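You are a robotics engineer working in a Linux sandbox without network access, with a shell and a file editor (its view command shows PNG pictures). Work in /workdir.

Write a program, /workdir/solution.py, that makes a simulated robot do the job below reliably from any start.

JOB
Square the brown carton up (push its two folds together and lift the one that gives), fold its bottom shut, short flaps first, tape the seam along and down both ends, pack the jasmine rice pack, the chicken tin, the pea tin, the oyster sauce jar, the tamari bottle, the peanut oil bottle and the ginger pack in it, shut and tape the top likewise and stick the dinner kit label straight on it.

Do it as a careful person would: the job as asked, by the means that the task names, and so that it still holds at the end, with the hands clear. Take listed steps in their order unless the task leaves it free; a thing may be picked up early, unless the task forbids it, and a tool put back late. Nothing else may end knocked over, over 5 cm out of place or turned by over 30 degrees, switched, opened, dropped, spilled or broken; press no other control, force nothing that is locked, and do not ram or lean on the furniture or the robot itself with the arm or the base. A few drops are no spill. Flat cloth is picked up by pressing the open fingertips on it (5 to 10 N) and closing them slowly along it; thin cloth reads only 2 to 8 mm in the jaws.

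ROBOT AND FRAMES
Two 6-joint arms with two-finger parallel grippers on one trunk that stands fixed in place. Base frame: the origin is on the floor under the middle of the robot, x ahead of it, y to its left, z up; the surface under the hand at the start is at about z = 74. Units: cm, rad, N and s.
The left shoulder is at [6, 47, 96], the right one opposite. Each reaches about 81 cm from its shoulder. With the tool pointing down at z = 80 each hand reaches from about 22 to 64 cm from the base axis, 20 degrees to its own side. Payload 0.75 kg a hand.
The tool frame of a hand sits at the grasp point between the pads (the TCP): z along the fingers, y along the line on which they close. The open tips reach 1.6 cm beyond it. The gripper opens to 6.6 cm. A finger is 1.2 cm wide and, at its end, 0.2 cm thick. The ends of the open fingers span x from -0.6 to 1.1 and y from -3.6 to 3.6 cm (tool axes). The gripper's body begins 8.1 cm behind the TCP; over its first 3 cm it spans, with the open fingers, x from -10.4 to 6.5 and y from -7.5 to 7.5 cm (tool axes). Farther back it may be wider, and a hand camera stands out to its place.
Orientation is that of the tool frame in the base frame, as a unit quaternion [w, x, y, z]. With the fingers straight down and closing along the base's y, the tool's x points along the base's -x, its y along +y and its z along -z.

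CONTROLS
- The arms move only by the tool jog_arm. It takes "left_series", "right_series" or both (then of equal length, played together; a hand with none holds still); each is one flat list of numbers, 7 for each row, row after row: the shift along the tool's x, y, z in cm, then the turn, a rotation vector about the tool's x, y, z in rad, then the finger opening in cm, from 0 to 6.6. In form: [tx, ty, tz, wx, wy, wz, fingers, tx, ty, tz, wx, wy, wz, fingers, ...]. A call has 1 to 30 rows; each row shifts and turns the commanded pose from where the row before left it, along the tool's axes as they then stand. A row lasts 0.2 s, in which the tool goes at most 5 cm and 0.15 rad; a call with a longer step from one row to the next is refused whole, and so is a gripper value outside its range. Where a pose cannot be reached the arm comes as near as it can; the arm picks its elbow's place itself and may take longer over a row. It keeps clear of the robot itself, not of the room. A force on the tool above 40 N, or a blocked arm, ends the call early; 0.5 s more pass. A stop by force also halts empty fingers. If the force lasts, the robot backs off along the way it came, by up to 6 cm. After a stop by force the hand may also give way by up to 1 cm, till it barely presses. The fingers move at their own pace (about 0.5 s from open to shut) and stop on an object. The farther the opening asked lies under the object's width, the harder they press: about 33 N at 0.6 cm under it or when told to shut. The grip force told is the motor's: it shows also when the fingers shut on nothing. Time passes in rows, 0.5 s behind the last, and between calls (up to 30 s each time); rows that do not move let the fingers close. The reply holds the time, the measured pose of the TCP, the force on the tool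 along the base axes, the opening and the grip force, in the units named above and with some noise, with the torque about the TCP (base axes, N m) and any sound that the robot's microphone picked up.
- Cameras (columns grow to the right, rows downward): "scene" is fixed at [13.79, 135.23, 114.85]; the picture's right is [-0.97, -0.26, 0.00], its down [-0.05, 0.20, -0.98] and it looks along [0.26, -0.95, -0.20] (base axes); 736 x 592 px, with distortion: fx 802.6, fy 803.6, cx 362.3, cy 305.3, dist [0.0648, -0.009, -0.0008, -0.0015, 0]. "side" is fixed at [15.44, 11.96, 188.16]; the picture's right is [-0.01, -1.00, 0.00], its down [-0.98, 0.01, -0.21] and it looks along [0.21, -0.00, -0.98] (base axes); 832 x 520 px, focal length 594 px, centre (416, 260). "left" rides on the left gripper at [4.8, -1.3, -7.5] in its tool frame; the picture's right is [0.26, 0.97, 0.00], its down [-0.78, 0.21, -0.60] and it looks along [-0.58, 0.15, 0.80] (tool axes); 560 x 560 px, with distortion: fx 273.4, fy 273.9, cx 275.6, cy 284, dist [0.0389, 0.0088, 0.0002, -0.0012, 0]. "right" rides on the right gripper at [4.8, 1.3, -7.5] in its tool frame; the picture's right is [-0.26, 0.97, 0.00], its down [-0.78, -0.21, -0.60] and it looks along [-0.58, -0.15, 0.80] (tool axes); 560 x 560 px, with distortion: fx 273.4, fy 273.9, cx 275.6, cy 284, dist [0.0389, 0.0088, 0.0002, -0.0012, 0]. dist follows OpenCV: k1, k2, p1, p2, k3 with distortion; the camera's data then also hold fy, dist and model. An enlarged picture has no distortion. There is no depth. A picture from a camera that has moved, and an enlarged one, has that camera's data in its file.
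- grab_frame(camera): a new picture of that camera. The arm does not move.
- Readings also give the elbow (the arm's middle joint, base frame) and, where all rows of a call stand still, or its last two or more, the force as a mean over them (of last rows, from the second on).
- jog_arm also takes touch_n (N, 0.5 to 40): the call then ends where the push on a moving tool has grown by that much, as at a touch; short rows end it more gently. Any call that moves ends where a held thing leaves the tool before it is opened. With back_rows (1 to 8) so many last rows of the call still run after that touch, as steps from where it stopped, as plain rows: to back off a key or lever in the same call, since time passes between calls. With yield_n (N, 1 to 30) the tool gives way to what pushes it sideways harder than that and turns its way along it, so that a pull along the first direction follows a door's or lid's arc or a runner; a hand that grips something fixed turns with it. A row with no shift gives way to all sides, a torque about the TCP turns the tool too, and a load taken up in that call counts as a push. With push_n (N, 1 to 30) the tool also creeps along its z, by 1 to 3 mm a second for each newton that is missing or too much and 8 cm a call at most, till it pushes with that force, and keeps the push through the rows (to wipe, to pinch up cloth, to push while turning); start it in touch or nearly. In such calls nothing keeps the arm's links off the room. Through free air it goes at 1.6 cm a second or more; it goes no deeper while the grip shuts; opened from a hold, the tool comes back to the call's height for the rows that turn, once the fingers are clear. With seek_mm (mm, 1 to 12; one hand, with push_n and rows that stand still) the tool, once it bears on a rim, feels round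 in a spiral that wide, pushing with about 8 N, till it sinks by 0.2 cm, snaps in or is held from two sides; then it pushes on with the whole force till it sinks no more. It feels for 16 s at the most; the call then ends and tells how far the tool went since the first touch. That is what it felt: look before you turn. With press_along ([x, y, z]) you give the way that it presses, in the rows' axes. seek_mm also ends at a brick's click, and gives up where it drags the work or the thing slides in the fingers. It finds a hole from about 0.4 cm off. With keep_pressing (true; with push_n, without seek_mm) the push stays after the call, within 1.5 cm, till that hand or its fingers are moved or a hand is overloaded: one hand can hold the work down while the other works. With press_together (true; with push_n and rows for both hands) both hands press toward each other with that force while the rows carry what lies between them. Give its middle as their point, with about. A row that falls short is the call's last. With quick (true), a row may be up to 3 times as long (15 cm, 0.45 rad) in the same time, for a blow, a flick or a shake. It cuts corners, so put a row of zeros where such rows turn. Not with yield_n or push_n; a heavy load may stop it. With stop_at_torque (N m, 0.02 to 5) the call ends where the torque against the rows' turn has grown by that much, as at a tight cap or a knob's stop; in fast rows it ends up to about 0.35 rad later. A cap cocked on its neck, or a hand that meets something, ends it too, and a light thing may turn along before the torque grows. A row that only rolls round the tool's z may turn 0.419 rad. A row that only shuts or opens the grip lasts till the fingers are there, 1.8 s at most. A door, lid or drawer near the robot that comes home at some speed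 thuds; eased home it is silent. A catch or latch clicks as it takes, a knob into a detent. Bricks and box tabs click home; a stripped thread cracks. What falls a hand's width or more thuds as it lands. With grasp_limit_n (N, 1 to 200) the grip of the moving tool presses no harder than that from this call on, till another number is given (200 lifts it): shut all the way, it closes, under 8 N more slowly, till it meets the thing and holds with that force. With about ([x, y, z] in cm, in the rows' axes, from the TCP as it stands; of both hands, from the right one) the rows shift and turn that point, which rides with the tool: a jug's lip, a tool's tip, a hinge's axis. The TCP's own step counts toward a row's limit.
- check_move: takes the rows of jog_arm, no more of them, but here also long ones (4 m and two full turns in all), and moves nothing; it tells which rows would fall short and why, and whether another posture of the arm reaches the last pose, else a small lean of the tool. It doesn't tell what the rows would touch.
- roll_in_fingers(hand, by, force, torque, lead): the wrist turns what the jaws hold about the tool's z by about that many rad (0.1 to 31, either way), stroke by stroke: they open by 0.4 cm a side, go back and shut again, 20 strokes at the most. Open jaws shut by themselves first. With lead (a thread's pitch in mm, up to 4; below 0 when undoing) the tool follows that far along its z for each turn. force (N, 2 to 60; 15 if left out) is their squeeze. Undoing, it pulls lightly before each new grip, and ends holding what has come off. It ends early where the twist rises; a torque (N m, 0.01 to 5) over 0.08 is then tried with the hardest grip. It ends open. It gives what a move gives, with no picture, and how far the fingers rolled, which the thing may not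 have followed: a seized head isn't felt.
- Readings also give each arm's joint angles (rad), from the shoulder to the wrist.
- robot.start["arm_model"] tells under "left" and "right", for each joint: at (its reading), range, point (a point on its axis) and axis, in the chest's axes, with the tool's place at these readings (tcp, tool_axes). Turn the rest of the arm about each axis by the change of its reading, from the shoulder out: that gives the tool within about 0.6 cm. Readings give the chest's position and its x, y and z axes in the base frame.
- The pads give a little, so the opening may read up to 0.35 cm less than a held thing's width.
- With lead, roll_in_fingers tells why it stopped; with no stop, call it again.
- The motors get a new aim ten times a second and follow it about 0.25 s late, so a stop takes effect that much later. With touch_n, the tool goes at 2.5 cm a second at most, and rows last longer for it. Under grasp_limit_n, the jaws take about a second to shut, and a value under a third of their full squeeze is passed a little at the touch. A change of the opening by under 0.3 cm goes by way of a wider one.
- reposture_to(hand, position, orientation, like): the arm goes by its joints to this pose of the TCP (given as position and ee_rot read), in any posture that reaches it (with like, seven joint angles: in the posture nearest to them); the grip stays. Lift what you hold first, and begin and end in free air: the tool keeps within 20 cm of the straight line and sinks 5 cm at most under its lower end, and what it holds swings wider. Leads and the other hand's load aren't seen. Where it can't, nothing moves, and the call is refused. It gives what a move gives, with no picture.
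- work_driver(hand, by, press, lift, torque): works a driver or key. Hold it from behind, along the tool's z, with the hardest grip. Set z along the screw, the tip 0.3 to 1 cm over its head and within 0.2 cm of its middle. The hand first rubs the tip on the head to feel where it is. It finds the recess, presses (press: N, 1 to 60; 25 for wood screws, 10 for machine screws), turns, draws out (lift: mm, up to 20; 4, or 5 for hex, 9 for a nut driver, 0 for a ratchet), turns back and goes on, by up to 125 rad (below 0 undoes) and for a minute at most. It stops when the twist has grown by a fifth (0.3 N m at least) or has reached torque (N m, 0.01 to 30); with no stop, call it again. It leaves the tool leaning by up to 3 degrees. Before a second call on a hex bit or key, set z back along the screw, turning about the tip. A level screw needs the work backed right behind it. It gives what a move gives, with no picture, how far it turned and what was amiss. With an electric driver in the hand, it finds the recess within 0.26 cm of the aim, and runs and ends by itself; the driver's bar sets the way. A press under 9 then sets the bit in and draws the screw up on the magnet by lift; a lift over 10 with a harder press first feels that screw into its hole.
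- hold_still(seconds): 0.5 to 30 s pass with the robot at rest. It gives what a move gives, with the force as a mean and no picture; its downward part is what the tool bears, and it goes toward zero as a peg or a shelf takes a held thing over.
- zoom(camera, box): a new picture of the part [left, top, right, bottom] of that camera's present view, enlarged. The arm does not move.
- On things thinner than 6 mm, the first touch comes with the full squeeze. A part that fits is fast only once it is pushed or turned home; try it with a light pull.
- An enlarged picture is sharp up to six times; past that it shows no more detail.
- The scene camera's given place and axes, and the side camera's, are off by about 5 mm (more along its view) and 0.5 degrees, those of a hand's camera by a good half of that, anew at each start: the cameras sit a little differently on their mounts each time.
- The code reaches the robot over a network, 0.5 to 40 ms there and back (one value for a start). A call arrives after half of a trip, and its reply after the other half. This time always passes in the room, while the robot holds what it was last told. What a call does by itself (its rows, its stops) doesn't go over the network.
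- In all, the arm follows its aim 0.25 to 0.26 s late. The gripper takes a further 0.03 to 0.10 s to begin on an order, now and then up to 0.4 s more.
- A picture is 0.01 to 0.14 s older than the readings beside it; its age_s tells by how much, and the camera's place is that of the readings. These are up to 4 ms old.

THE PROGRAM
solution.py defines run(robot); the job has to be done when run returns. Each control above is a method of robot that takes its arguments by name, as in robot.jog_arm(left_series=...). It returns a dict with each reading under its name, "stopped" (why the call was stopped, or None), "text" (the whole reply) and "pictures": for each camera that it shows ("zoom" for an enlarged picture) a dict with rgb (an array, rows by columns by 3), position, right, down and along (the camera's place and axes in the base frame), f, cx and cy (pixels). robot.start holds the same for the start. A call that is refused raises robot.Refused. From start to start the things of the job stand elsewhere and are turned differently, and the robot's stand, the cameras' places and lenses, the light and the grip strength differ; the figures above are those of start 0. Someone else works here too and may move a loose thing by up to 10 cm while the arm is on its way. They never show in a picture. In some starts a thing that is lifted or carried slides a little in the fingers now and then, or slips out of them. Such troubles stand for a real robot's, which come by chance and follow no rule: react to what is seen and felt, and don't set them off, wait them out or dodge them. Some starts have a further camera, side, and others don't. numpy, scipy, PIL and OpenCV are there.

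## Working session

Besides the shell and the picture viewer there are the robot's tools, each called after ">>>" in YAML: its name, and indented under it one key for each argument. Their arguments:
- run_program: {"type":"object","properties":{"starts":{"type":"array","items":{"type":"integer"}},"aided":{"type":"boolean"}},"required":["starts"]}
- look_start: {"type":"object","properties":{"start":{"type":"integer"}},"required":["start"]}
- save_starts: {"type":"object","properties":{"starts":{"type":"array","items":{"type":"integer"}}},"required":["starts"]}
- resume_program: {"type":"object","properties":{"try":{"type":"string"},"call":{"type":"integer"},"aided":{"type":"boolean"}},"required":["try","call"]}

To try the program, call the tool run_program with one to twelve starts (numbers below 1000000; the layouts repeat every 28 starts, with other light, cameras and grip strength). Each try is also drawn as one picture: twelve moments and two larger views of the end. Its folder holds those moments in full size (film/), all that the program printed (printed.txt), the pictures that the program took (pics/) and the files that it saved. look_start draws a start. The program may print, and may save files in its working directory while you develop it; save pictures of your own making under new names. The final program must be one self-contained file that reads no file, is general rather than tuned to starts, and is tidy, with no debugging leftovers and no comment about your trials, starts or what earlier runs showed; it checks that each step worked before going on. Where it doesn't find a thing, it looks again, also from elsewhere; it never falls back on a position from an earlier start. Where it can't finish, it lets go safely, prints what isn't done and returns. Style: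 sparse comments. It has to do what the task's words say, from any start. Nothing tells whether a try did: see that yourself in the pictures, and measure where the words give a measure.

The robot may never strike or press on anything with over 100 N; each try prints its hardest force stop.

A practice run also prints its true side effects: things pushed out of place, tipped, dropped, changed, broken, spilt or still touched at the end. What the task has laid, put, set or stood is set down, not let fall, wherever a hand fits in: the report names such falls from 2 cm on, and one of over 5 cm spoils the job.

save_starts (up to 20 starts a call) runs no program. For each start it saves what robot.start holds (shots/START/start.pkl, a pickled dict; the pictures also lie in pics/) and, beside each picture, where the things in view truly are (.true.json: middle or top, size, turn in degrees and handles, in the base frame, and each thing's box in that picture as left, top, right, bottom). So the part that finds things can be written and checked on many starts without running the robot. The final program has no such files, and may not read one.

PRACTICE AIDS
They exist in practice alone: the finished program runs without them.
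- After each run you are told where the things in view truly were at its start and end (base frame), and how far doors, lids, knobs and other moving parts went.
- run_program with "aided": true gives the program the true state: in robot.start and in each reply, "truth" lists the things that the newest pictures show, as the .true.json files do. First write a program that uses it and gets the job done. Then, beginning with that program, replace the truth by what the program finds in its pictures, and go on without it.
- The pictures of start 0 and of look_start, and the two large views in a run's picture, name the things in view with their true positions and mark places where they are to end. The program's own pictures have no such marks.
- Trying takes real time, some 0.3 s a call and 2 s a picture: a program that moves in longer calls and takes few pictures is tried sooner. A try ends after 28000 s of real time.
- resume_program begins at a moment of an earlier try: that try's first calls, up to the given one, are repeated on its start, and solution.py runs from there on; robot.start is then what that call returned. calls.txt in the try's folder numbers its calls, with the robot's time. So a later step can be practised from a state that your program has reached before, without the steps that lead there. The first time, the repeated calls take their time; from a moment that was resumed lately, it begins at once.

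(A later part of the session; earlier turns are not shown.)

```bash
cd /workdir; cat src/d_vision.py src/e_cell.py
```

```text
# ---- Pictures ----

MOUNT = {'left': pose((4.8, -1.3, -7.5), aim(vec(-0.577, 0.153, 0.802), vec(0.257, 0.966, 0))),
         'right': pose((4.8, 1.3, -7.5), aim(vec(-0.577, -0.153, 0.802), vec(-0.257, 0.966, 0)))}

# Ranges of hue, saturation and brightness, the last relative to the table's.
ANY = (-360, 360)
COLOURS = {'brown': ((22, 39), (0.25, 0.62), (0.25, 2.5)), 'amber': ((22, 34), (0.48, 1), (0.3, 2.5)),
           'yellow': ((36, 48), (0.45, 1), (0.3, 2.5)), 'rust': ((8, 18), (0.42, 1), (0.3, 2.5)),
           'red': ((-14, 7), (0.35, 1), (0.3, 2.5)), 'green': ((90, 150), (0.25, 1), (0.2, 2.5)),
           'blue': ((205, 232), (0.38, 1), (0.3, 2.5)), 'purple': ((260, 305), (0.25, 1), (0.25, 2.5)),
           'black': (ANY, (0, 0.35), (0.01, 0.38)), 'sauce': (ANY, (0, 0.7), (0.01, 0.42)),
           'metal': (ANY, (0, 0.22), (0.35, 9)), 'white': (ANY, (0, 0.18), (0.7, 9))}


def nudge(six):
    return pose(six[:3], rot(np.radians(six[3:])))


def match(hsv, colour):
    """How well each pixel fits a colour, from 0 to 1."""
    (h0, h1), (s0, s1), (v0, v1) = COLOURS[colour]
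    h, s, v = np.moveaxis(hsv, -1, 0)
    hue = ((h1 - h0) / 2 - np.abs(wrap(h - (h0 + h1) / 2, 360))) / 4
    light = np.minimum(np.log((v + 1e-3) / v0), np.log(v1 / (v + 1e-3))) / 0.4
    return np.clip(1 + np.minimum(np.minimum(hue, light), np.minimum(s - s0, s1 - s) / 0.1), 0, 1)


class Picture:
    def __init__(self, data, arm, hiding=()):
        self.rgb = np.ascontiguousarray(data['rgb'])
        self.focal, self.centre = vec(data['f'], data.get('fy') or data['f']), vec(data['cx'], data['cy'])
        self.dist = np.zeros(5) if data.get('dist') is None else vec(*data['dist'])
        self.arm, self.reading, self.hiding = arm, arm.reading, list(hiding)
        self.place = self.placed(arm.errors)
        self.clear = self.beside_fingers(arm.gap)
        pixels = self.rgb[::6, ::6][self.clear[::6, ::6] > 0].astype(np.float32) + 1
        plain = pixels[pixels.min(1) / pixels.max(1) >= min(0.78, np.quantile(pixels.min(1) / pixels.max(1), 0.9))]
        order = np.argsort(plain.sum(1))
        self.white = plain[order[len(order) // 2:len(order) * 9 // 10]].mean(0)

    def placed(self, errors):
        return chain(self.arm.side, self.reading + self.arm.offset(self.reading, errors))[0] @ MOUNT[self.arm.side] @ nudge(errors[12:])

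    def beside_fingers(self, gap):
        clear = np.zeros(self.rgb.shape[:2], np.uint8)
        clear[2:-2, 2:-2] = 1
        finger = [(x, gap / 2 + y, z) for xs, thick, z in (((-0.5, 1), 0.3, 1.7), ((-2.2, 2.2), 2.5, -3.9), ((-2.8, 2.8), 2.5, -7))
                  for x in xs for y in (0, thick)]
        for s in (-1, 1):
            outline = self.project(np.array(finger) * (1, s, 1), MOUNT[self.arm.side])
            cv2.fillConvexPoly(clear, cv2.convexHull(outline.astype(np.int32)), 0)
            cv2.polylines(clear, [cv2.convexHull(outline.astype(np.int32))], True, 0, int(self.focal[0] / 12))
        return clear

    def project(self, points, place=None):
        c = apply(inv(self.place if place is None else place), points)
        depth = np.maximum(c[..., 2], 1e-3)
        x, y = np.clip(c[..., 0] / depth, -9, 9), np.clip(c[..., 1] / depth, -9, 9)
        k1, k2, p1, p2, _ = self.dist
        r = np.minimum(x * x + y * y, 2.5)
        gain = 1 + k1 * r + k2 * r * r
        bent = [x * gain + 2 * p1 * x * y + p2 * (r + 2 * x * x), y * gain + p1 * (r + 2 * y * y) + 2 * p2 * x * y]
        return np.stack(bent, -1) * self.focal + self.centre

    def rays(self, pixels):
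        K = np.array([[self.focal[0], 0, self.centre[0]], [0, self.focal[1], self.centre[1]], [0, 0, 1]])
        flat = cv2.undistortPoints(np.array(pixels, float).reshape(-1, 1, 2), K, self.dist)[:, 0]
        return unit(np.column_stack([flat, np.ones(len(flat))]) @ self.place[:3, :3].T)

    def pick(self, image, pixels):
        u, v = np.moveaxis(np.clip(np.rint(pixels).astype(int), 0, np.array(image.shape[1::-1]) - 1), -1, 0)
        return image[v, u]

    def hsv(self, colours):
        colours = np.asarray(colours, np.float32) / self.white
        return cv2.cvtColor(colours.reshape(-1, 1, 3), cv2.COLOR_RGB2HSV).reshape(colours.shape)

    def shows(self, colour):
        return match(self.hsv(cv2.blur(self.rgb, (2, 2))[::2, ::2]), colour)

    def sees(self, points, parts=()):
        """Which points lie in the picture with nothing in front of them."""
        eye = self.place[:3, 3]
        depth = cast(self.hiding + list(parts), eye, unit(points - eye))[1]
        return (self.pick(self.clear, self.project(points)) > 0) & (depth > norm(points - eye) - 0.2)


class Outline:
    """The visible edges of some parts in a picture, and how edge-like the picture is across each."""

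    def __init__(self, picture, parts, reach):
        self.picture = picture
        eye = picture.place[:3, 3]
        edges = [part.edges(eye, 1.5 if part.colour == 'brown' else 0.7) for part in parts]
        self.owner = np.concatenate([np.full(len(points), k) for k, (points, _) in enumerate(edges)])
        self.local, ahead = (np.vstack(a) for a in zip(*edges))
        points = self.points(parts)
        pixels = picture.project(points)
        along = unit(picture.project(self.points(parts, 0.01 * ahead)) - pixels)
        normal = along[:, ::-1] * (1, -1)
        behind = [cast(parts, eye, picture.rays(pixels + s * normal)) for s in (-2.5, 2.5)]
        flip = behind[0][1] > behind[1][1]
        normal[flip] *= -1
        colours = np.array([part.colour for part in parts] + [''])
        inner, outer = (colours[np.where(flip, behind[1 - k][0], behind[k][0])] for k in (0, 1))
        crease = (inner == outer) & (np.abs(behind[0][1] - behind[1][1]) < 2)
        keep = picture.sees(points + 0.15 * unit(eye - points), parts) & (inner != '') & ~crease
        self.owner, self.local, self.pixels, self.normal = self.owner[keep], self.local[keep], pixels[keep], normal[keep]
        self.steps = np.arange(-reach - 3, reach + 3.1, 0.5)
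        self.peaks = self.edginess(along[keep], inner[keep], (inner != outer)[keep]) if keep.any() else np.zeros((0, len(self.steps)))

    def points(self, parts, offset=0):
        frames, halves = np.array([p.frame for p in parts])[self.owner], np.array([p.half for p in parts])[self.owner]
        return np.einsum('nij,nj->ni', frames[:, :3, :3], (self.local + offset) * halves) + frames[:, :3, 3]

    def moved(self, parts, place=None):
        return ((self.picture.project(self.points(parts), place) - self.pixels) * self.normal).sum(1)

    def edginess(self, along, inner, distinct):
        picture = self.picture
        grid = self.pixels[:, None] + self.steps[:, None] * self.normal[:, None]
        rgb = np.mean([cv2.remap(picture.rgb, (grid + t * along[:, None]).astype(np.float32), None, cv2.INTER_LINEAR)
                       for t in (-1.5, 0, 1.5)], 0)
        rgb = cv2.GaussianBlur(rgb, (7, 1), 1.4)
        before, after = np.roll(rgb, 5, 1), np.roll(rgb, -5, 1)
        slope = (np.roll(rgb, -2, 1) - np.roll(rgb, 2, 1)) / picture.white
        strength = norm(slope - 0.6 * slope.mean(-1, keepdims=True))
        peaks = (strength > np.roll(strength, 1, 1)) & (strength >= np.roll(strength, -1, 1))
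        peaks = peaks * np.tanh(strength / (0.01 + 0.04 * ((before + after) / picture.white).mean(-1))) ** 2
        for colour in set(inner):
            rows = inner == colour
            peaks[rows] *= match(picture.hsv(before[rows]), colour)
            peaks[rows] *= 1 - 0.7 * distinct[rows, None] * match(picture.hsv(after[rows]), colour)
        peaks[:, :5] = peaks[:, -5:] = 0
        return peaks * picture.pick(picture.clear, grid)


def fit(pictures, build, guess, spread, blurs=(8, 3, 1.2), placing=None):
    """Adjusts the values that build a shape until its edges lie on those in the pictures.

    Returns the values, the share of edge points that found an edge, and how many there were.
    """
    guess, spread = vec(*guess), vec(*spread)
    scaled = np.zeros(len(guess))
    for blur, finer in zip(blurs, blurs[1:] + blurs[-1:]):
        values = guess + scaled * spread
        if placing:
            for picture in pictures:
                picture.place = placing(picture, values)
        outlines = [Outline(picture, build(values), round(2.5 * blur)) for picture in pictures]
        peaks, steps = np.vstack([o.peaks for o in outlines]), outlines[0].steps
        slopes = []
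        for other in values + 0.01 * np.diag(spread):
            parts = build(other)
            slopes.append(np.concatenate([o.moved(parts, placing and placing(o.picture, other)) for o in outlines]))
        J, change = 100 * np.array(slopes).T, np.zeros(len(guess))
        for width in np.geomspace(blur, finer, 10):
            pull = peaks * np.exp(-0.5 * ((steps - (J @ change)[:, None]) / width) ** 2)
            total = pull.sum(1)
            weighted = J.T * total / (total + 0.3) / (2 * width) ** 2
            change = np.linalg.solve(weighted @ J + np.eye(len(guess)), weighted @ (pull @ steps / (total + 1e-9)) - scaled)
        scaled += change
    return guess + scaled * spread, np.minimum(2 * total, 1).sum() / (len(total) + 5), len(total)


def likeness(pictures, parts, frames, count=150):
    """For each frame, how far the parts' colours fill their outline there and not its surroundings."""
    rng = np.random.default_rng(0)
    share = np.array([np.sort(part.half + 0.5)[1:].prod() for part in parts])
    chosen = [parts[k] for k in rng.choice(len(parts), count, p=share / share.sum())]
    cloud = np.array([apply(part.frame, rng.uniform(-1, 1, 3) * (1.2 * part.half + 0.8)) for part in chosen])
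    frames = np.array(frames)
    points = (cloud @ frames[:, :3, :3].swapaxes(1, 2) + frames[:, None, :3, 3]).reshape(-1, 3)
    colours = np.array([part.colour for part in parts] + [''])
    sums = np.zeros((4, len(points)))
    for picture in pictures:
        pixels = picture.project(points)
        seen = np.flatnonzero(picture.pick(picture.clear, pixels))
        if len(seen):
            eyes = np.einsum('fi,fij->fj', picture.place[:3, 3] - frames[:, :3, 3], frames[:, :3, :3])[seen // count]
            expected = colours[cast(parts, eyes, unit(cloud[seen % count] - eyes))[0]]
            hsv = picture.hsv(picture.pick(picture.rgb, pixels[seen]))
            fits = {colour: match(hsv, colour) for colour in set(colours) - {'', 'metal', 'white'}}
            sums[:, seen] += [sum(fits[c] * (expected == c) for c in fits), sum(expected == c for c in fits),
                              np.max(list(fits.values()), 0) * (expected == ''), expected == '']
    good, inside, stray, outside = sums.reshape(4, -1, count).sum(2)
    return good / (inside + count / 10) - (stray + count / 30) / (outside + count / 10) * 0.7


def table_grid(step):
    return np.array([(x, y, TABLE) for x in np.arange(18, 84, step) for y in np.arange(-66, 66, step)])


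def colour_map(pictures, points, colours, width=1):
    """The share of pixels in any of the colours around each point, as a mean over the pictures."""
    total, count = 0, 0.2
    for picture in pictures:
        pixels = picture.project(points)
        seen = picture.pick(picture.clear, pixels)
        size = max(1, round(width * picture.focal[0] / 80))
        image = cv2.blur(np.max([picture.shows(colour) for colour in colours], 0), (size, size))
        total, count = total + seen * picture.pick(image, pixels / 2), count + seen
    return total / count


def best_views(pictures, point, count=5):
    """The nearest pictures that show a point and what lies around it."""
    around = point + 3 * np.vstack([np.eye(3), -np.eye(3)])
    rated = [(p.sees(around).mean() ** 2 / norm(p.place[:3, 3] - point), p) for p in pictures]
    return [p for _, p in sorted(rated, key=lambda r: -r[0])[:count]]


def refine(pictures, shape, frame, blurs=(6, 2.5, 1.2)):
    """Fits a shape that lies on the table near a frame; returns its frame and how well it fits."""
    values, support, _ = fit(pictures, lambda v: shape(frame @ spot(v[0], v[1], 0, v[2])), (0, 0, 0), (1.5, 1.5, 15), blurs)
    return frame @ spot(values[0], values[1], 0, values[2]), support


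def search(pictures, shape, yaws, allowed=lambda points: True):
    """Looks for a shape all over the table; returns its best frame and how well it fits."""
    parts = shape(np.eye(4))
    main = max(parts, key=lambda part: part.half.prod())
    size = main.half[:2].min()
    grid = table_grid(max(1, size / 4))
    colours = {part.colour for part in parts} - {'metal', 'white', 'sauce'}
    hint = np.prod([colour_map(pictures, grid + Z * main.frame[2, 3], [c], 2.5 * size) + 0.05 for c in colours], 0) * allowed(grid)
    cells = grid[np.argsort(-hint)[:min(300, 1200 // len(yaws))]]
    frames = [spot(*cell, yaw) @ pose(-main.frame[:3, 3] * (1, 1, 0)) for cell in cells for yaw in yaws]
    scores = likeness(pictures, parts, frames, 80)
    results = []
    while len(results) < 3:
        frame = frames[scores.argmax()]
        views = best_views(pictures, apply(frame, main.frame[:3, 3]))
        fitted, support = refine(views, shape, frame)
        results.append((fitted, support * likeness(views, parts, [fitted], 400)[0]))
        scores[[d < 3 and a < 0.4 for d, a in (apart(frame, other) for other in frames)]] = -9
    return max(results, key=lambda r: r[1])
# ---- Looking ----

# Likely sizes of the joints' offsets, of their give under weight and of the camera mount's errors.
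ERROR_SPREAD = [1, 1, 1, 2, 2, 4] + [1e-3, 0.1, 0.2, 0.5, 0.5, 1e-3] + [0.3] * 6
OVERVIEW = (((40, 36, 120), (62, 34)), ((24, 38, 116), (34, 36)), ((30, 20, 118), (42, 14)), ((42, 22, 114), (64, 14)))
FOUND = 0.1


def gaze(arm, eye, target, camera):
    return pose(eye, aim(target - eye, camera) @ rot(0.25 * Y)) @ pose(-MOUNT[arm.side][:3, 3])


def step_at(profile):
    """The index at which a profile rises from low to high."""
    return np.argmin(np.cumsum(profile - np.mean(np.quantile(profile, (0.03, 0.8)))))


class Cell(Hands):
    """The robot with what it knows of the table."""

    def __init__(self, robot):
        super().__init__(robot)
        *self.groceries, self.gun, self.feeder = self.things = [Thing(name) for name in SHAPES]
        self.carton, self.unseen = None, [block((20, -70, TABLE), (90, 70, 86))]
        self.front, self.edge = 18, 66
        self.bed = self.bottom_site = self.top_site = self.gun_rest = None

    def loose(self, *without):
        return [part for thing in self.things + [self.carton] if thing and thing not in without for part in thing.parts()]

    def obstacles(self, arm):
        return super().obstacles(arm) + OUTSKIRTS + self.unseen + self.loose(arm.held)

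    def picture(self, arm):
        self.wait(0.5)
        other = self.other(arm)
        data = self.robot.grab_frame(camera=arm.side)['pictures'][arm.side]
        return Picture(data, arm, arm_parts(other.side, other.q, other.gap))

    def viewpoints(self, arm, target, distances):
        for azimuth, tilt, roll, distance in itertools.product(range(0, 360, 30), (8, 25, 40, 55), range(10, 360, 45), distances):
            T = gaze(arm, target - distance * lean(tilt, heading(azimuth)), target, heading(roll))
            for q in postures(arm.side, T)[:1]:
                if ease(q) > 0.2 and q[4] > 0.35 and abs(q[3]) < 1.4 and abs(q[5]) < 2.2 and abs(q[0]) < 1.4:
                    yield q

    def look(self, arm, points, distances=(28, 36, 44), unlike=(), screen=(), facing=Z):
        """Takes a picture from where the points are well seen past a screen, and from a new side."""
        def merit(q):
            place = chain(arm.side, q)[0] @ MOUNT[arm.side]
            eye, (x, y, z) = place[:3, 3], apply(inv(place), points).T
            seen = (np.abs(x) < 0.9 * z) & (np.abs(y + 0.4 * z) < 0.5 * z) & (cast(hiding, eye, unit(points - eye))[1] > norm(points - eye))
            novelty = min([0.6] + [norm(unit(eye - target) - unit(p.place[:3, 3] - target)) for p in unlike])
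            return seen.mean() + novelty + min(0.6, unit(eye - target) @ facing) - 0.04 * np.abs(q - arm.q).sum() - 0.004 * norm(eye - target)

        target, obstacles = points.mean(0), self.obstacles(arm)
        hiding = self.other(arm).parts(self.other(arm).q) + list(screen)
        arm.grip = arm.grip if arm.held else OPEN
        for q in sorted(self.viewpoints(arm, target, distances), key=merit, reverse=True):
            if clearance(arm.parts(q), obstacles) > 3:
                arm.travel(q)
                return self.picture(arm)
        raise Trouble(f'the {arm.side} hand gets no view of {target.round()}')

    def overview(self, arm):
        pictures = []
        for eye, (x, y) in OVERVIEW:
            eye = vec(*eye) * (1, arm.sign, 1)
            arm.travel(arm.solve(gaze(arm, eye, vec(x, y * arm.sign, TABLE), SHOULDER[arm.side] - eye)))
            pictures.append(self.picture(arm))
        arm.park()
        return pictures

    def tour(self, arm, target):
        """Pictures of a place from postures that differ as much as they can."""
        obstacles = self.obstacles(arm)
        options = np.array([q for q in self.viewpoints(arm, target, (36, 46)) if clearance(arm.parts(q), obstacles) > 3])
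        require(len(options), f'the {arm.side} hand gets no view of the carton')
        chosen, pictures = [arm.q], []
        for _ in range(7):
            chosen.append(options[np.min([norm((options - q) * (2, 1.5, 1.5, 1, 1, 0.7)) for q in chosen], 0).argmax()])
        for q in sorted(chosen[1:], key=lambda q: q[5]):
            arm.travel(q)
            pictures.append(self.picture(arm))
        arm.park()
        return pictures

    def calibrate(self):
        """Finds the flat carton, and the arms' errors from the way it looks from many postures."""
        def errors(arm, values):
            return values[:18] if arm is self.left else values[18:36]

        pictures = self.overview(self.left) + self.overview(self.right)
        bed, _ = search(pictures, lambda T: [Part(T, (-13.5, -27, 0), (13.5, 11, 1), 'brown')], range(-55, 56, 10))
        for arm in self.arms:
            pictures += self.tour(arm, apply(bed, (0, -8, 0)))
        values, support, _ = fit(pictures, lambda v: Carton.lying(*v[36:]).parts(), [0] * 36 + [*bed[:2, 3], bearing(bed[:3, 0])],
                                 2 * ERROR_SPREAD + [3, 3, 5], (16, 8, 4, 2, 1.2), lambda p, v: p.placed(errors(p.arm, v)))
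        require(support > 0.6, 'the flat carton is not clearly seen')
        self.carton = Carton.lying(*values[36:])
        for arm in self.arms:
            arm.q = arm.q - arm.offset(arm.q) + arm.offset(arm.q, errors(arm, values))
            arm.errors = errors(arm, values)
        for picture in pictures:
            picture.place = picture.placed(picture.arm.errors)
        return pictures

    def find_edges(self, pictures):
        xs, ys = np.arange(17, 45, 0.5), np.arange(70, 15, -0.5)
        rows = np.array([[(x, y, TABLE) for y in range(-44, 30, 2)] for x in xs])
        columns = np.array([[(x, y, TABLE) for x in range(33, 70)] for y in ys])
        self.front, self.edge = (line[step_at(np.quantile(colour_map(pictures, grid, ['white'], 0), 0.7, 1))]
                                 for line, grid in ((xs, rows), (ys, columns)))

    def locate(self, thing, pictures):
        def allowed(points):
            return (points[:, 0] > self.front) & (points[:, 1] < self.edge + 1)

        frame, quality = search(pictures, thing.shape, thing.yaws, allowed)
        if quality > FOUND:
            thing.frame = frame
        return quality > FOUND

    def find(self, thing, arms, pictures=()):
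        """Looks for a thing where it last was, then all over the table."""
        pictures = list(pictures)
        places = [vec(x, y, TABLE + 3) for y in (48, 25, 0, -25, -45) for x in (62, 38)][::1 if thing in self.groceries else -1]
        for place in ([] if thing.frame is None else 2 * [thing.frame[:3, 3] + 3 * Z]) + 2 * places:
            arm = min(arms, key=lambda arm: norm(SHOULDER[arm.side] - place))
            if norm(SHOULDER[arm.side] - place) < 85:
                around = place + [9 * heading(a) for a in range(0, 360, 60)]
                pictures.append(self.look(arm, around, unlike=pictures, screen=self.carton.parts()))
                if len(pictures) > 1 and self.locate(thing, pictures):
                    return
        raise Trouble(f'the {thing.name} is not to be seen')

    def sight(self, thing, arm):
        """Checks a thing's place from where the hand is; returns how far off it was."""
        before = thing.frame
        frame, support = refine([self.picture(arm)], thing.shape, before, (12, 5, 2))
        if support < 0.27:
            self.find(thing, [arm])
            return np.inf
        thing.frame = frame
        return np.dot(apart(before, frame), (1, 0 if thing.round else 5))

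    def measure(self, arm, corner=2, flaps=6):
        """Measures the carton anew, given how far its corners and upper flaps may have turned."""
        def changed(v):
            if abs(carton.frame[2, 2]) < 0.5:
                return Carton.lying(*carton.bed[:2, 3] + v[:2], carton.yaw - 90 + v[2], carton.corner + v[3])
            return Carton(shift(*v[:2], 0) @ carton.frame @ turn(Z, v[2]), carton.corner + v[3], carton.upper + v[4:], carton.lower)

        carton, pictures, guess = self.carton, [], np.zeros(8)
        for _ in range(3):
            points = np.array([part.frame[:3, 3] for part in changed(guess).parts()])
            pictures.append(self.look(arm, points.mean(0) + 1.4 * (points - points.mean(0)), (34, 42, 50), pictures))
            if len(pictures) > 1:
                shifts = [vec(x, y, a, *guess[3:]) for x in range(-12, 13, 2) for y in range(-12, 13, 2) for a in range(-30, 31, 10)]
                parts = [part.moved(inv(carton.frame)) for part in carton.parts()]
                guess = shifts[likeness(pictures, parts, [changed(v).frame for v in shifts], 300).argmax()]
            values, support, _ = fit(pictures, lambda v: changed(v).parts(), guess, [2, 2, 6, corner] + 4 * [flaps], (14, 7, 3, 1.5))
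            if support > 0.5:
                carton.become(changed(values))
                return
        raise Trouble('the carton does not look as it should')


def survey(cell):
    for arm in cell.arms:
        arm.park()
    pictures = cell.calibrate()
    cell.find_edges(pictures)
    for thing in cell.things:
        if not cell.locate(thing, pictures):
            cell.find(thing, cell.arms, pictures)
    cell.unseen = []
```

```bash
cd /workdir; cat src/f_groceries.py src/g_carton.py
```

```text
# ---- Groceries ----

SLOTS = ((-7, -2.1, 0), (6.3, 3.1, 0), (7, -3.4, 0), (1.6, -0.6, 0), (-7.3, 3.8, 0), (-0.9, -5, 0), (-1.3, 4.6, 90))


def slot(cell, thing, carton):
    x, y, yaw = SLOTS[cell.groceries.index(thing)]
    return carton.frame @ spot(x, y, -5.1, yaw)


def holds(arm, thing, frame, obstacles, slack=2, rise=5):
    """For each tilt and width of grip, the room that it leaves round a thing and the best tool pose."""
    best = {}
    for tilt, azimuth in itertools.product(range(0, 41, 8), range(0, 360, 10 if thing.round else 90)):
        T = frame @ turn(Z, azimuth) @ tip((0.8 * sin(tilt), 0, thing.height - 1.9), lean(tilt, X), -X)
        width = thing.head[1 - azimuth // 90 % 2]
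        spare = 59.7 - max(stretch(arm.side, shift(0, 0, z) @ T) for z in (0, rise))
        for q in postures(arm.side, T)[:1] if spare > 0 else []:
            gap = clearance(hand_parts(T, min(OPEN, width + slack)), obstacles + FURNITURE) + 0.5
            room = min(2, spare, gap, 10 * ease(q), 10 * q[4] - 2, 1.5 * (OPEN - width)) - tilt / 200 - abs(q[5]) / 20
            if room > best.get((tilt, width), [-1])[0]:
                best[tilt, width] = room, T
    return best


def common(here, there):
    """The room, the width and the two tool poses of the best grip that suits two places."""
    options = [(min(here[key][0], there[key][0]), key[1], here[key][1], there[key][1]) for key in here if key in there]
    return max(options, key=lambda option: option[0], default=(-1, None, None, None))


def pick(cell, arm, thing, there):
    """Takes a grocery up in a grip that suits its destination; returns the tool pose for that."""
    for _ in range(5):
        room, width, T, end = common(holds(arm, thing, thing.frame, cell.loose(thing)), there)
        require(room > -0.3, f'the {thing.name} cannot be grasped')
        grasp, hover = inv(thing.frame) @ T, shift(0, 0, 2) @ T @ shift(0, 0, -7)
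        arm.grip = OPEN
        arm.reach(arm.within_reach(hover), shift(0, 0, 3) @ T, T)
        if cell.sight(thing, arm) < 1.5:
            arm.move(shift(0, 0, 5) @ thing.frame @ grasp, shift(0, 0, 3) @ thing.frame @ grasp, speed=12)
            if cell.sight(thing, arm) < 1:
                arm.grip = min(OPEN, width + 2)
                arm.correct()
                arm.move(shift(0, 0, 2.4) @ thing.frame @ grasp, thing.frame @ grasp, speed=5)
                arm.clasp(width, thing.name)
                arm.carry(thing, 1.2)
                end = end @ pose(arm.lag @ arm.goal[:3, :3] * (1, 0, 1))
                arm.slide(0, 0, 5, speed=10)
                return end
    raise Trouble(f'the {thing.name} does not stay in its place')


def place(arm, T, rise):
    arm.reach(shift(0, 0, rise) @ T, T)
    arm.slide(0, 0, -2, speed=8)
    arm.correct()
    arm.move(shift(0, 0, 0.15) @ T, speed=7)
    arm.carry()
    arm.fingers(arm.gap + 0.9)
    arm.slide(0, 0, rise, speed=10)


def slot_holds(cell, thing, carton):
    earlier = cell.groceries[:cell.groceries.index(thing)]
    inside = [part for other in earlier for part in other.shape(slot(cell, other, carton))]
    options = holds(cell.left, thing, slot(cell, thing, carton), carton.parts() + inside, 0.7, 13)
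    most = common(options, options)[0]
    return {key: (room + max(0, 1.1 - most), T) for key, (room, T) in options.items() if room > min(0.5, most - 0.35)}


def free_spots(cell, thing, avoid):
    """Places on the table for a grocery, from the left edge inward."""
    others, rated = cell.loose(thing, cell.carton), []
    radius = max(part.half[0] if part.curved else 0.9 * norm(part.half[:2]) for part in thing.parts())
    for x, y in itertools.product(np.arange(cell.front + 4.5, 62, 1.5), np.arange(min(cell.edge - 4, 54), -15, -1.5)):
        body = [drum(shift(x, y, TABLE), radius, 0, thing.height, None)]
        gap = clearance(body, others)
        if gap > 1.3 and clearance(body, avoid) > 0:
            rated.append((2 * min(gap, 2.5) + y / 3 - x / 12, x, y))
    return [shift(x, y, TABLE) for _, x, y in sorted(rated, reverse=True)]


def set_aside(cell, arm, thing, avoid, onward):
    """Stands a grocery on a free spot from which the left hand can take it on; False if there is none."""
    obstacles = cell.loose(thing)
    here = holds(arm, thing, thing.frame, obstacles)
    spots = free_spots(cell, thing, avoid)
    for need in (0.8, 0):
        for frame in spots if common(here, here)[0] > need else []:
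            outward = [bearing(frame[:3, 3] - SHOULDER[side]) for side in ('left', arm.side)]
            for yaw in [0] if thing.round else [outward[0], np.mean(outward), outward[1]]:
                there = holds(arm, thing, frame @ turn(Z, yaw), obstacles)
                later = there if arm is cell.left else holds(cell.left, thing, frame @ turn(Z, yaw), obstacles)
                if min(common(here, there)[0], common(later, onward or later)[0]) > need:
                    cell.other(arm).park()
                    place(arm, pick(cell, arm, thing, there), 5)
                    return True
    return False


def make_handy(cell, thing, carton, avoid):
    """Moves a grocery that is in the way or cannot be packed from where it stands; False while that is still so."""
    onward = slot_holds(cell, thing, carton)
    if clearance(thing.parts(), avoid) > 0 and common(holds(cell.left, thing, thing.frame, cell.loose(thing)), onward)[0] > 0.45:
        return True
    return set_aside(cell, cell.left, thing, avoid, onward)


def hand_over(cell, thing):
    here = holds(cell.left, thing, thing.frame, [])
    return common(here, here)[0] <= 0 and set_aside(cell, cell.right, thing, cell.carton.parts(), None)


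def pack(cell, thing):
    cell.right.park()
    cell.measure(cell.left, 1, 8)
    if not make_handy(cell, thing, cell.carton, cell.carton.parts()):
        hand_over(cell, thing)
        raise Trouble(f'the {thing.name} stands out of reach')
    place(cell.left, pick(cell, cell.left, thing, slot_holds(cell, thing, cell.carton)), 13)
# ---- The carton ----

INVERTED, UPRIGHT = TABLE + 13.6, TABLE + 5.8
SPREAD = -69


def on_flap(carton, k, angle, point, along, camera):
    """The tool pose with the tips at a point of a flap; the directions are the carton's."""
    R = carton.frame[:3, :3]
    return tip(apply(carton.flap(k, angle), point), R @ along, R @ camera)


def on_bed(bed, s, height):
    point = apply(bed, (np.clip(40 - bed[0, 3], -4, 2), 14.5 * s - 7.5, 1 - 0.2 * s + height))
    outward = (point - SHOULDER[SIDES[s < 0]]) * (1, 1, 0)
    return tip(point, lean(np.clip(2 * norm(outward) - 102, 10, 40), outward), -outward)


def on_fold(bed, s, angle, press=0.0, lift=0.0):
    """An edge of the closed tips pressing into the left or right fold of a lying carton that is open by an angle."""
    late = np.interp(angle, (50, 90), (0, 1))
    bed = bed @ shift(0, -2 * late, 0)
    if s > 0:
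        return bed @ tip((0, 11 - press, 0.22 + 0.3 * late + lift), lean(34 + 10 * late, -Y), -X) @ shift(0, 0.2, 0)
    point = (0, press - 11 - 16 * cos(angle), 0.43 + 16 * sin(angle) + lift)
    return bed @ tip(point, lean(23 + 7 * late, Y), Y) @ shift(-0.55, 0, 0)


def pinch(carton, k):
    return carton.flap(k, carton.upper[k]) @ tip((0, -2, 6.05), lean(45, Y), Y if k == FAR else -Y)


def sheared(cell, corner):
    """The inverted carton on the spot where its corners are bent."""
    far = spot(48, np.clip(0.4 * cell.bed[1, 3] - 5, -7, 0.5) + (90 - corner) / 9, INVERTED + 0.5, 0)
    return Carton(far @ inv(Carton(np.eye(4), corner).wall(FAR)), corner)


def clamp(frame, s, camera, slope, gap):
    """Open tips against a long wall, toward the upper flaps' side by a slope."""
    return frame @ tip((0, s * (8.35 + gap + 0.55 * abs(sin(slope))), -3), vec(0, -s * cos(slope), -sin(slope)), camera * Z)


def choose_sites(cell):
    tools = cell.gun.parts() + cell.feeder.parts()

    def first_free(frames, parts):
        return max(frames, key=lambda frame: min(2, clearance(parts(frame), tools)))

    cell.bed = first_free([spot(46, y, TABLE, 0) for y in range(-8, 19)], lambda bed: Carton.lying(*bed[:2, 3], 0).parts()
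                          + hand_parts(on_fold(bed, -1, 0, -2), 0))
    tools += hand_parts(cell.gun.frame @ GUN_GRASP, 4.5)
    x = np.clip(cell.front + 9, 39, 40)
    cell.bottom_site = first_free([spot(x + 0.5, y - 0.5, INVERTED, -25) for y in range(-6, 0)], lambda frame: Carton(frame).parts())
    cell.top_site = spot(x, -1, UPRIGHT, -25)


def workroom(cell):
    """What the carton and the left hand will sweep."""
    beds = [blend(cell.carton.bed, cell.bed, t) for t in np.linspace(0, 1, 5)]
    frames = [blend(sheared(cell, 90).frame, cell.bottom_site, t) for t in (0.5, 1)]
    parts = [Part(bed, (-15, -28.5, 0), (15, 12.5, 9)) for bed in beds] + [Part(T, (-13, -10, -14), (13, 10, 0)) for T in frames]
    parts += [Part(cell.top_site, (-x, -y, -6), (x, y, 6)) for x, y in ((20, 9), (12, 17))]
    parts += [part for corner in range(40, 141, 20) for part in sheared(cell, corner).parts()]
    hands = [on_bed(bed, 1, 0) for bed in beds] + [on_fold(cell.bed, 1, angle, press) for angle, press in ((0, -1.7), (90, -1.2))]
    hands += [clamp(cell.top_site @ turn(Y, 180), 1, camera, -42, gap) for camera in (-1, 1) for gap in (-1, 4)]
    return parts + [part for T in hands for part in hand_parts(T, 0)]


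def make_room(cell):
    choose_sites(cell)
    avoid = [Part(part.frame, -part.half - 1, part.half + 1, None, part.curved) for part in workroom(cell)]
    carton, waiting = Carton(cell.top_site, 90, [SPREAD] * 4, 90), cell.groceries
    for _ in range(6):
        left = [thing for thing in waiting if not make_handy(cell, thing, carton, avoid)]
        if len(left) == len(waiting) and not any(hand_over(cell, thing) for thing in left):
            break
        waiting = left
    require(all(clearance(thing.parts(), avoid) > -1.5 for thing in waiting), 'there is no room for the carton')


def slide_to_bed(cell):
    for _ in range(4):
        cell.measure(cell.right, 0.5)
        start = cell.carton.bed
        if np.dot(apart(start, cell.bed), (1, 20)) < 2:
            return
        for arm in cell.arms:
            arm.grip = 0
            arm.reach(on_bed(start, arm.sign, 3), on_bed(cell.bed, arm.sign, 0))
        cell.both(lambda s: [on_bed(start, s, 0)], 4, lambda s: -3 * Z)
        cell.both(lambda s: [on_bed(blend(start, cell.bed, t), s, 0) for t in np.linspace(0, 1, 6)], 7, lambda s: -4 * Z)
        cell.both(lambda s: [on_bed(cell.bed, s, 5)], 10)
        cell.carton.become(Carton.lying(*cell.bed[:2, 3], 0))
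        cell.left.park()
    raise Trouble('the flat carton does not slide')


def open_up(cell):
    """Pushes the two folds together and lifts the one that gives."""
    def squeeze(force, *angles):
        diagonal = unit((0, 22 + 16 * cos(angles[-1]), -16 * sin(angles[-1])))
        cell.both(lambda s: [on_fold(beds[s], s, a) for a in angles], 4, lambda s: force * (diagonal if s < 0 else -Y))

    bed = cell.carton.bed @ shift(0, 1.2, 0)
    for arm in cell.arms:
        arm.grip = 0
        arm.reach(on_fold(cell.carton.bed, arm.sign, 0, -1.2, 4), on_fold(bed, arm.sign, 0), on_fold(bed, arm.sign, 90))
    cell.both(lambda s: [on_fold(cell.carton.bed, s, 0, -1.2)], 4, lambda s: -1.5 * Z)
    beds = {arm.sign: pose(arm.lag * (1, arm.sign > 0, 1)) @ bed for arm in cell.arms}
    cell.right.move(on_fold(beds[-1], -1, 1.2, -2.2), on_fold(beds[-1], -1, 1.2), speed=3)
    for force, *angles in ((8, 1.2), (20, 8), (20, 16), (8, 25, 35), (6, 50)):
        squeeze(force, *angles)
    if (cell.left.lag - cell.right.lag) @ bed[:3, 1] < 2.3:
        squeeze(4, 65, 80, 90)
        cell.right.move(*[on_fold(bed, -1, 90, press, lift) for press, lift in ((-3, 0), (-11, 2), (-19, 6))])
        cell.carton.become(Carton.lying(*bed[:2, 3], bearing(bed[:3, 0]), 32))
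    else:
        squeeze(8, 35, 20, 2)
        cell.right.move(on_fold(bed, -1, 2, -2), on_fold(bed, -1, 2, -2, 8), speed=6)
    cell.left.move(on_fold(beds[1], 1, 50, -0.5, 0.3), speed=4)
    cell.left.slide(0, 0, 12)
    cell.left.park()
    cell.measure(cell.right, 8)
    require(cell.carton.corner > 20, 'the carton did not open')


def stand_up(cell):
    """Takes the carton by a short bottom flap and stands it on its top flaps."""
    carton, arm = cell.carton, cell.right
    T, end = pinch(carton, FAR), sheared(cell, 46)
    way = [shift(0, 0, 5) @ T @ shift(-2, 0, -6.3), T @ shift(-2, 0, -6.3), T]
    arm.grip = 4.5
    arm.reach(*way, shift(0, 0, 14) @ T)
    arm.move(*way, speed=8)
    arm.clasp(BOARD, 'flap')
    arm.carry(carton)
    arm.slide(0, 0, 14)
    arm.reach(shift(0, 0, 5) @ pinch(end, FAR), pinch(end, FAR), pinch(Carton(cell.bottom_site), FAR))
    arm.move(pinch(end, FAR), speed=6)
    arm.carry()
    carton.become(end)
    cell.measure(cell.left, 8)


def square(cell):
    """Bends the corners past square, so that they stay square, and carries the carton to where it is closed."""
    def bring(*cartons, speed=12):
        cell.both(lambda s: [pinch(carton, 1 + s) for carton in cartons], speed)

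    arm, T = cell.left, pinch(cell.carton, NEAR)
    arm.grip = 4.5
    arm.reach(T @ shift(0, 0, -7), T, *[pinch(sheared(cell, a), NEAR) for a in (90, 150)], pinch(Carton(cell.bottom_site), NEAR))
    arm.move(T, speed=8)
    arm.clasp(BOARD, 'flap')
    bring(*[sheared(cell, a) for a in np.linspace(cell.carton.corner, 152, 14)])
    cell.wait(2)
    bring(*[sheared(cell, a) for a in np.linspace(152, 90, 9)])
    bring(*[Carton(blend(sheared(cell, 90).frame, shift(0, 0, 0.5) @ cell.bottom_site, t)) for t in np.linspace(0, 1, 6)], speed=8)
    cell.carton.become(Carton(cell.bottom_site))
    bring(cell.carton, speed=4)
    arm.fingers(4.5)
    arm.back(7)
    cell.measure(arm, 5)
    require(abs(cell.carton.corner - 90) < 5, 'the carton is not square')


def fold_short_flap(cell, arm):
    """Bends a short flap far into the carton, so that it stays level."""
    def pushing(*steps):
        return [crease @ tip((-inward, 3, z), lean(tilt, Y), -Y) for inward, z, tilt in steps]

    crease = cell.carton.flap(1 + arm.sign, 0)
    way = pushing((-2, 10, 40), (-2, 6.5, 35), (1, 6.5, 35), (4, 4, 30), (4.5, 0, 25), (3.5, -3.3, 20), (2.2, -3.8, 20))
    arm.grip = 0
    arm.reach(*way)
    arm.move(*way, speed=7)
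    cell.wait(10)
    arm.move(*pushing((4, -2, 20), (5, 4, 30), (5, 10, 40)), speed=10)
    cell.carton.upper[1 + arm.sign] = 88


def hold_seam(cell):
    """The left hand leaves its long flap and comes down on both; then the right hand is free."""
    top, arm = cell.carton.top, cell.left
    way = [top @ tip((-6, y, z), lean(40, X - Y), Y - X) for y, z in ((4, 9.5), (2.5, 7.5), (1.5, 3.5), (0, 0.3))]
    arm.move(shift(0, 0, 3) @ arm.goal, shift(1, 5, 10) @ arm.goal)
    cell.carton.upper[:] = 90, 50, 90, 90
    arm.grip = OPEN
    arm.reach(*way)
    arm.move(*way, speed=8)
    arm.move(way[-1], push=-7 * Z)
    cell.carton.upper[:] = 90
    cell.right.move(shift(0, 0, 3) @ cell.right.goal, shift(-2, -10, 8) @ cell.right.goal)


def shut_bottom(cell):
    def folding(s, angle, off=0.5, x=0):
        return on_flap(carton, 2 - s, angle, (off, -s * x, 6 - angle / 90), lean(46 - angle / 15, -s * Y), -s * Y)

    carton, left, right = cell.carton, cell.left, cell.right
    fold_short_flap(cell, left)
    T = on_flap(carton, LEFT, carton.upper[LEFT], (0, 5, 6.4), lean(20, X), X)
    left.grip = 4.5
    left.reach(T @ shift(0, 0, -4), T)
    left.move(T, speed=8)
    left.clasp(BOARD, 'flap')
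    right.fingers(4)
    right.back(6)
    fold_short_flap(cell, right)
    left.fingers(4)
    left.back(4)
    left.park()
    cell.measure(right, 2, 10)
    require(min(carton.upper[::2]) > 60, 'a short flap stands up again')
    for arm in cell.arms:
        arm.grip = OPEN
        arm.reach(shift(0, 0, 1) @ folding(arm.sign, 0, 4), folding(arm.sign, 0), folding(arm.sign, 91))
    cell.both(lambda s: [folding(s, 0, 2.5)])
    cell.both(lambda s: [folding(s, angle) for angle in range(0, 92, 13)], 6)
    right.move(folding(-1, 91, x=5), speed=6)
    hold_seam(cell)


def turn_over(cell):
    def way(s, camera, direction):
        begin = [shift(0, 0, z) @ clamp(start, s, camera, slope, gap) for z, slope, gap in ((6, 42, 4), (0, 42, 2), (0, 42, -1), (9, 35, -1))]
        end = [shift(0, 0, z) @ clamp(cell.top_site @ turn(Y, 180), s, camera, -slope, gap)
               for z, slope, gap in ((11, 35, -1), (0, 42, -1), (0, 42, 2.5), (8, 42, 5))]
        return begin + [clamp(spot(41, -1, 97, -5) @ turn(Y, direction * a), s, camera, 0, -1) for a in range(0, 181, 20)] + end

    def best(arm, direction):
        return max(((arm.entry(w)[0], w) for w in (way(arm.sign, camera, direction) for camera in (1, -1))), key=lambda r: r[0])

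    start = cell.carton.frame
    plan = max(({arm: best(arm, direction) for arm in cell.arms} for direction in (1, -1)), key=lambda p: min(r[0] for r in p.values()))
    for arm in cell.arms:
        arm.grip = OPEN
        arm.reach(*plan[arm][1])
    for first, last, speed in ((1, 2, 18), (2, 3, 4), (3, 4, 8), (4, 15, 18), (15, 16, 6), (16, 17, 5), (17, 18, 18)):
        cell.move({arm: plan[arm][1][first:last] for arm in cell.arms}, speed)
    cell.carton.become(Carton(cell.top_site, 180 - cell.carton.corner, lower=90))
    cell.right.park()
    cell.measure(cell.left)


def spread_flaps(cell):
    """Bends the top flaps outward, out of the hand's way."""
    def long(s, angle, off):
        return on_flap(carton, 2 - s, angle, (off, 0, 6), lean(20 + angle / 20, 0.6 * X - s * Y), -X)

    def short(s, angle, off):
        return on_flap(carton, 1 + s, angle, (off, 0, 6), lean(20, 0.3 * X - s * Y), -X)

    carton = cell.carton
    for arm in cell.arms:
        arm.grip = 0
        arm.reach(shift(0, 0, 5) @ long(arm.sign, 0, -2), long(arm.sign, -120, 0), short(arm.sign, -120, 0))
    for inside in (long, short):
        cell.both(lambda s: [inside(s, 0, -2)] + [inside(s, -a, -0.6) for a in range(0, 121, 15)], 8)
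        cell.wait(8)
        cell.both(lambda s: [inside(s, -a, -1.5) for a in (90, 60, 30, 0)], 10)
    carton.upper[:] = SPREAD


def shut_top(cell):
    def short(s, angle, off, r, side=0):
        toward = -s * Y + s * X * np.interp(angle, (0, 50, 75), (0.45, 0.3, 0))
        return on_flap(carton, 1 + s, angle, (off, side, r), lean(np.interp(angle, (-50, 25), (42, 32)), toward), toward)

    def wedge(x, z):
        return carton.top @ tip((x, 4, z), lean(35, -Y), -Y)

    def fold_long(arm):
        way = [on_flap(carton, 2 - arm.sign, angle, (off, 3, r), lean(tilt, -arm.sign * Y), -arm.sign * Y) for angle, off, r, tilt in (
            (-70, 2, 10, 55), (-70, 1.8, 7.5, 55), (-50, 1.3, 6.7, 55), (-25, 0.8, 6, 50), (0, 0.5, 6, 45), (25, 0.5, 6, 40),
            (50, 0.5, 6, 40), (75, 0.3, 5.5, 40), (90, -0.4, 5, 40))]
        arm.grip = 0
        arm.reach(shift(0, 0, 6) @ way[0], *way)
        arm.move(*way, speed=8)
        carton.upper[2 - arm.sign] = 90

    carton, left, right = cell.carton, cell.left, cell.right
    cell.measure(left, 1, 8)
    lift = ((-70, 1.8, 9.5), (-70, 1.6, 7.8), (-50, 1.5, 7.3), (-25, 1.1, 6.7), (0, 0.7, 6.3), (25, 0.6, 6), (50, 0.5, 6), (75, 0.3, 6), (92, 0.2, 6))
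    for arm in cell.arms:
        arm.grip = 0
        arm.reach(shift(0, 0, 2) @ short(arm.sign, *lift[0]), *[short(arm.sign, *step) for step in lift])
    cell.both(lambda s: [short(s, *step) for step in lift], 8)
    # The open left hand then keeps both short flaps down, a finger on each.
    left.move(wedge(-8, 8))
    left.fingers(OPEN)
    cell.move({left: [wedge(*xz) for xz in ((-7.5, 6.5), (-4, 5.5), (-1.5, 2.5), (-0.8, 1.2), (0, 0.3), (0, -1.6))],
               right: [short(-1, 100, 0.2, 5.5, -4)]}, 6)
    right.move(short(-1, 90, 6, 6, -6), short(-1, 90, 9, 6, -16))
    carton.upper[::2] = 95
    fold_long(right)
    left.move(wedge(0, 7))
    fold_long(left)
    hold_seam(cell)
```

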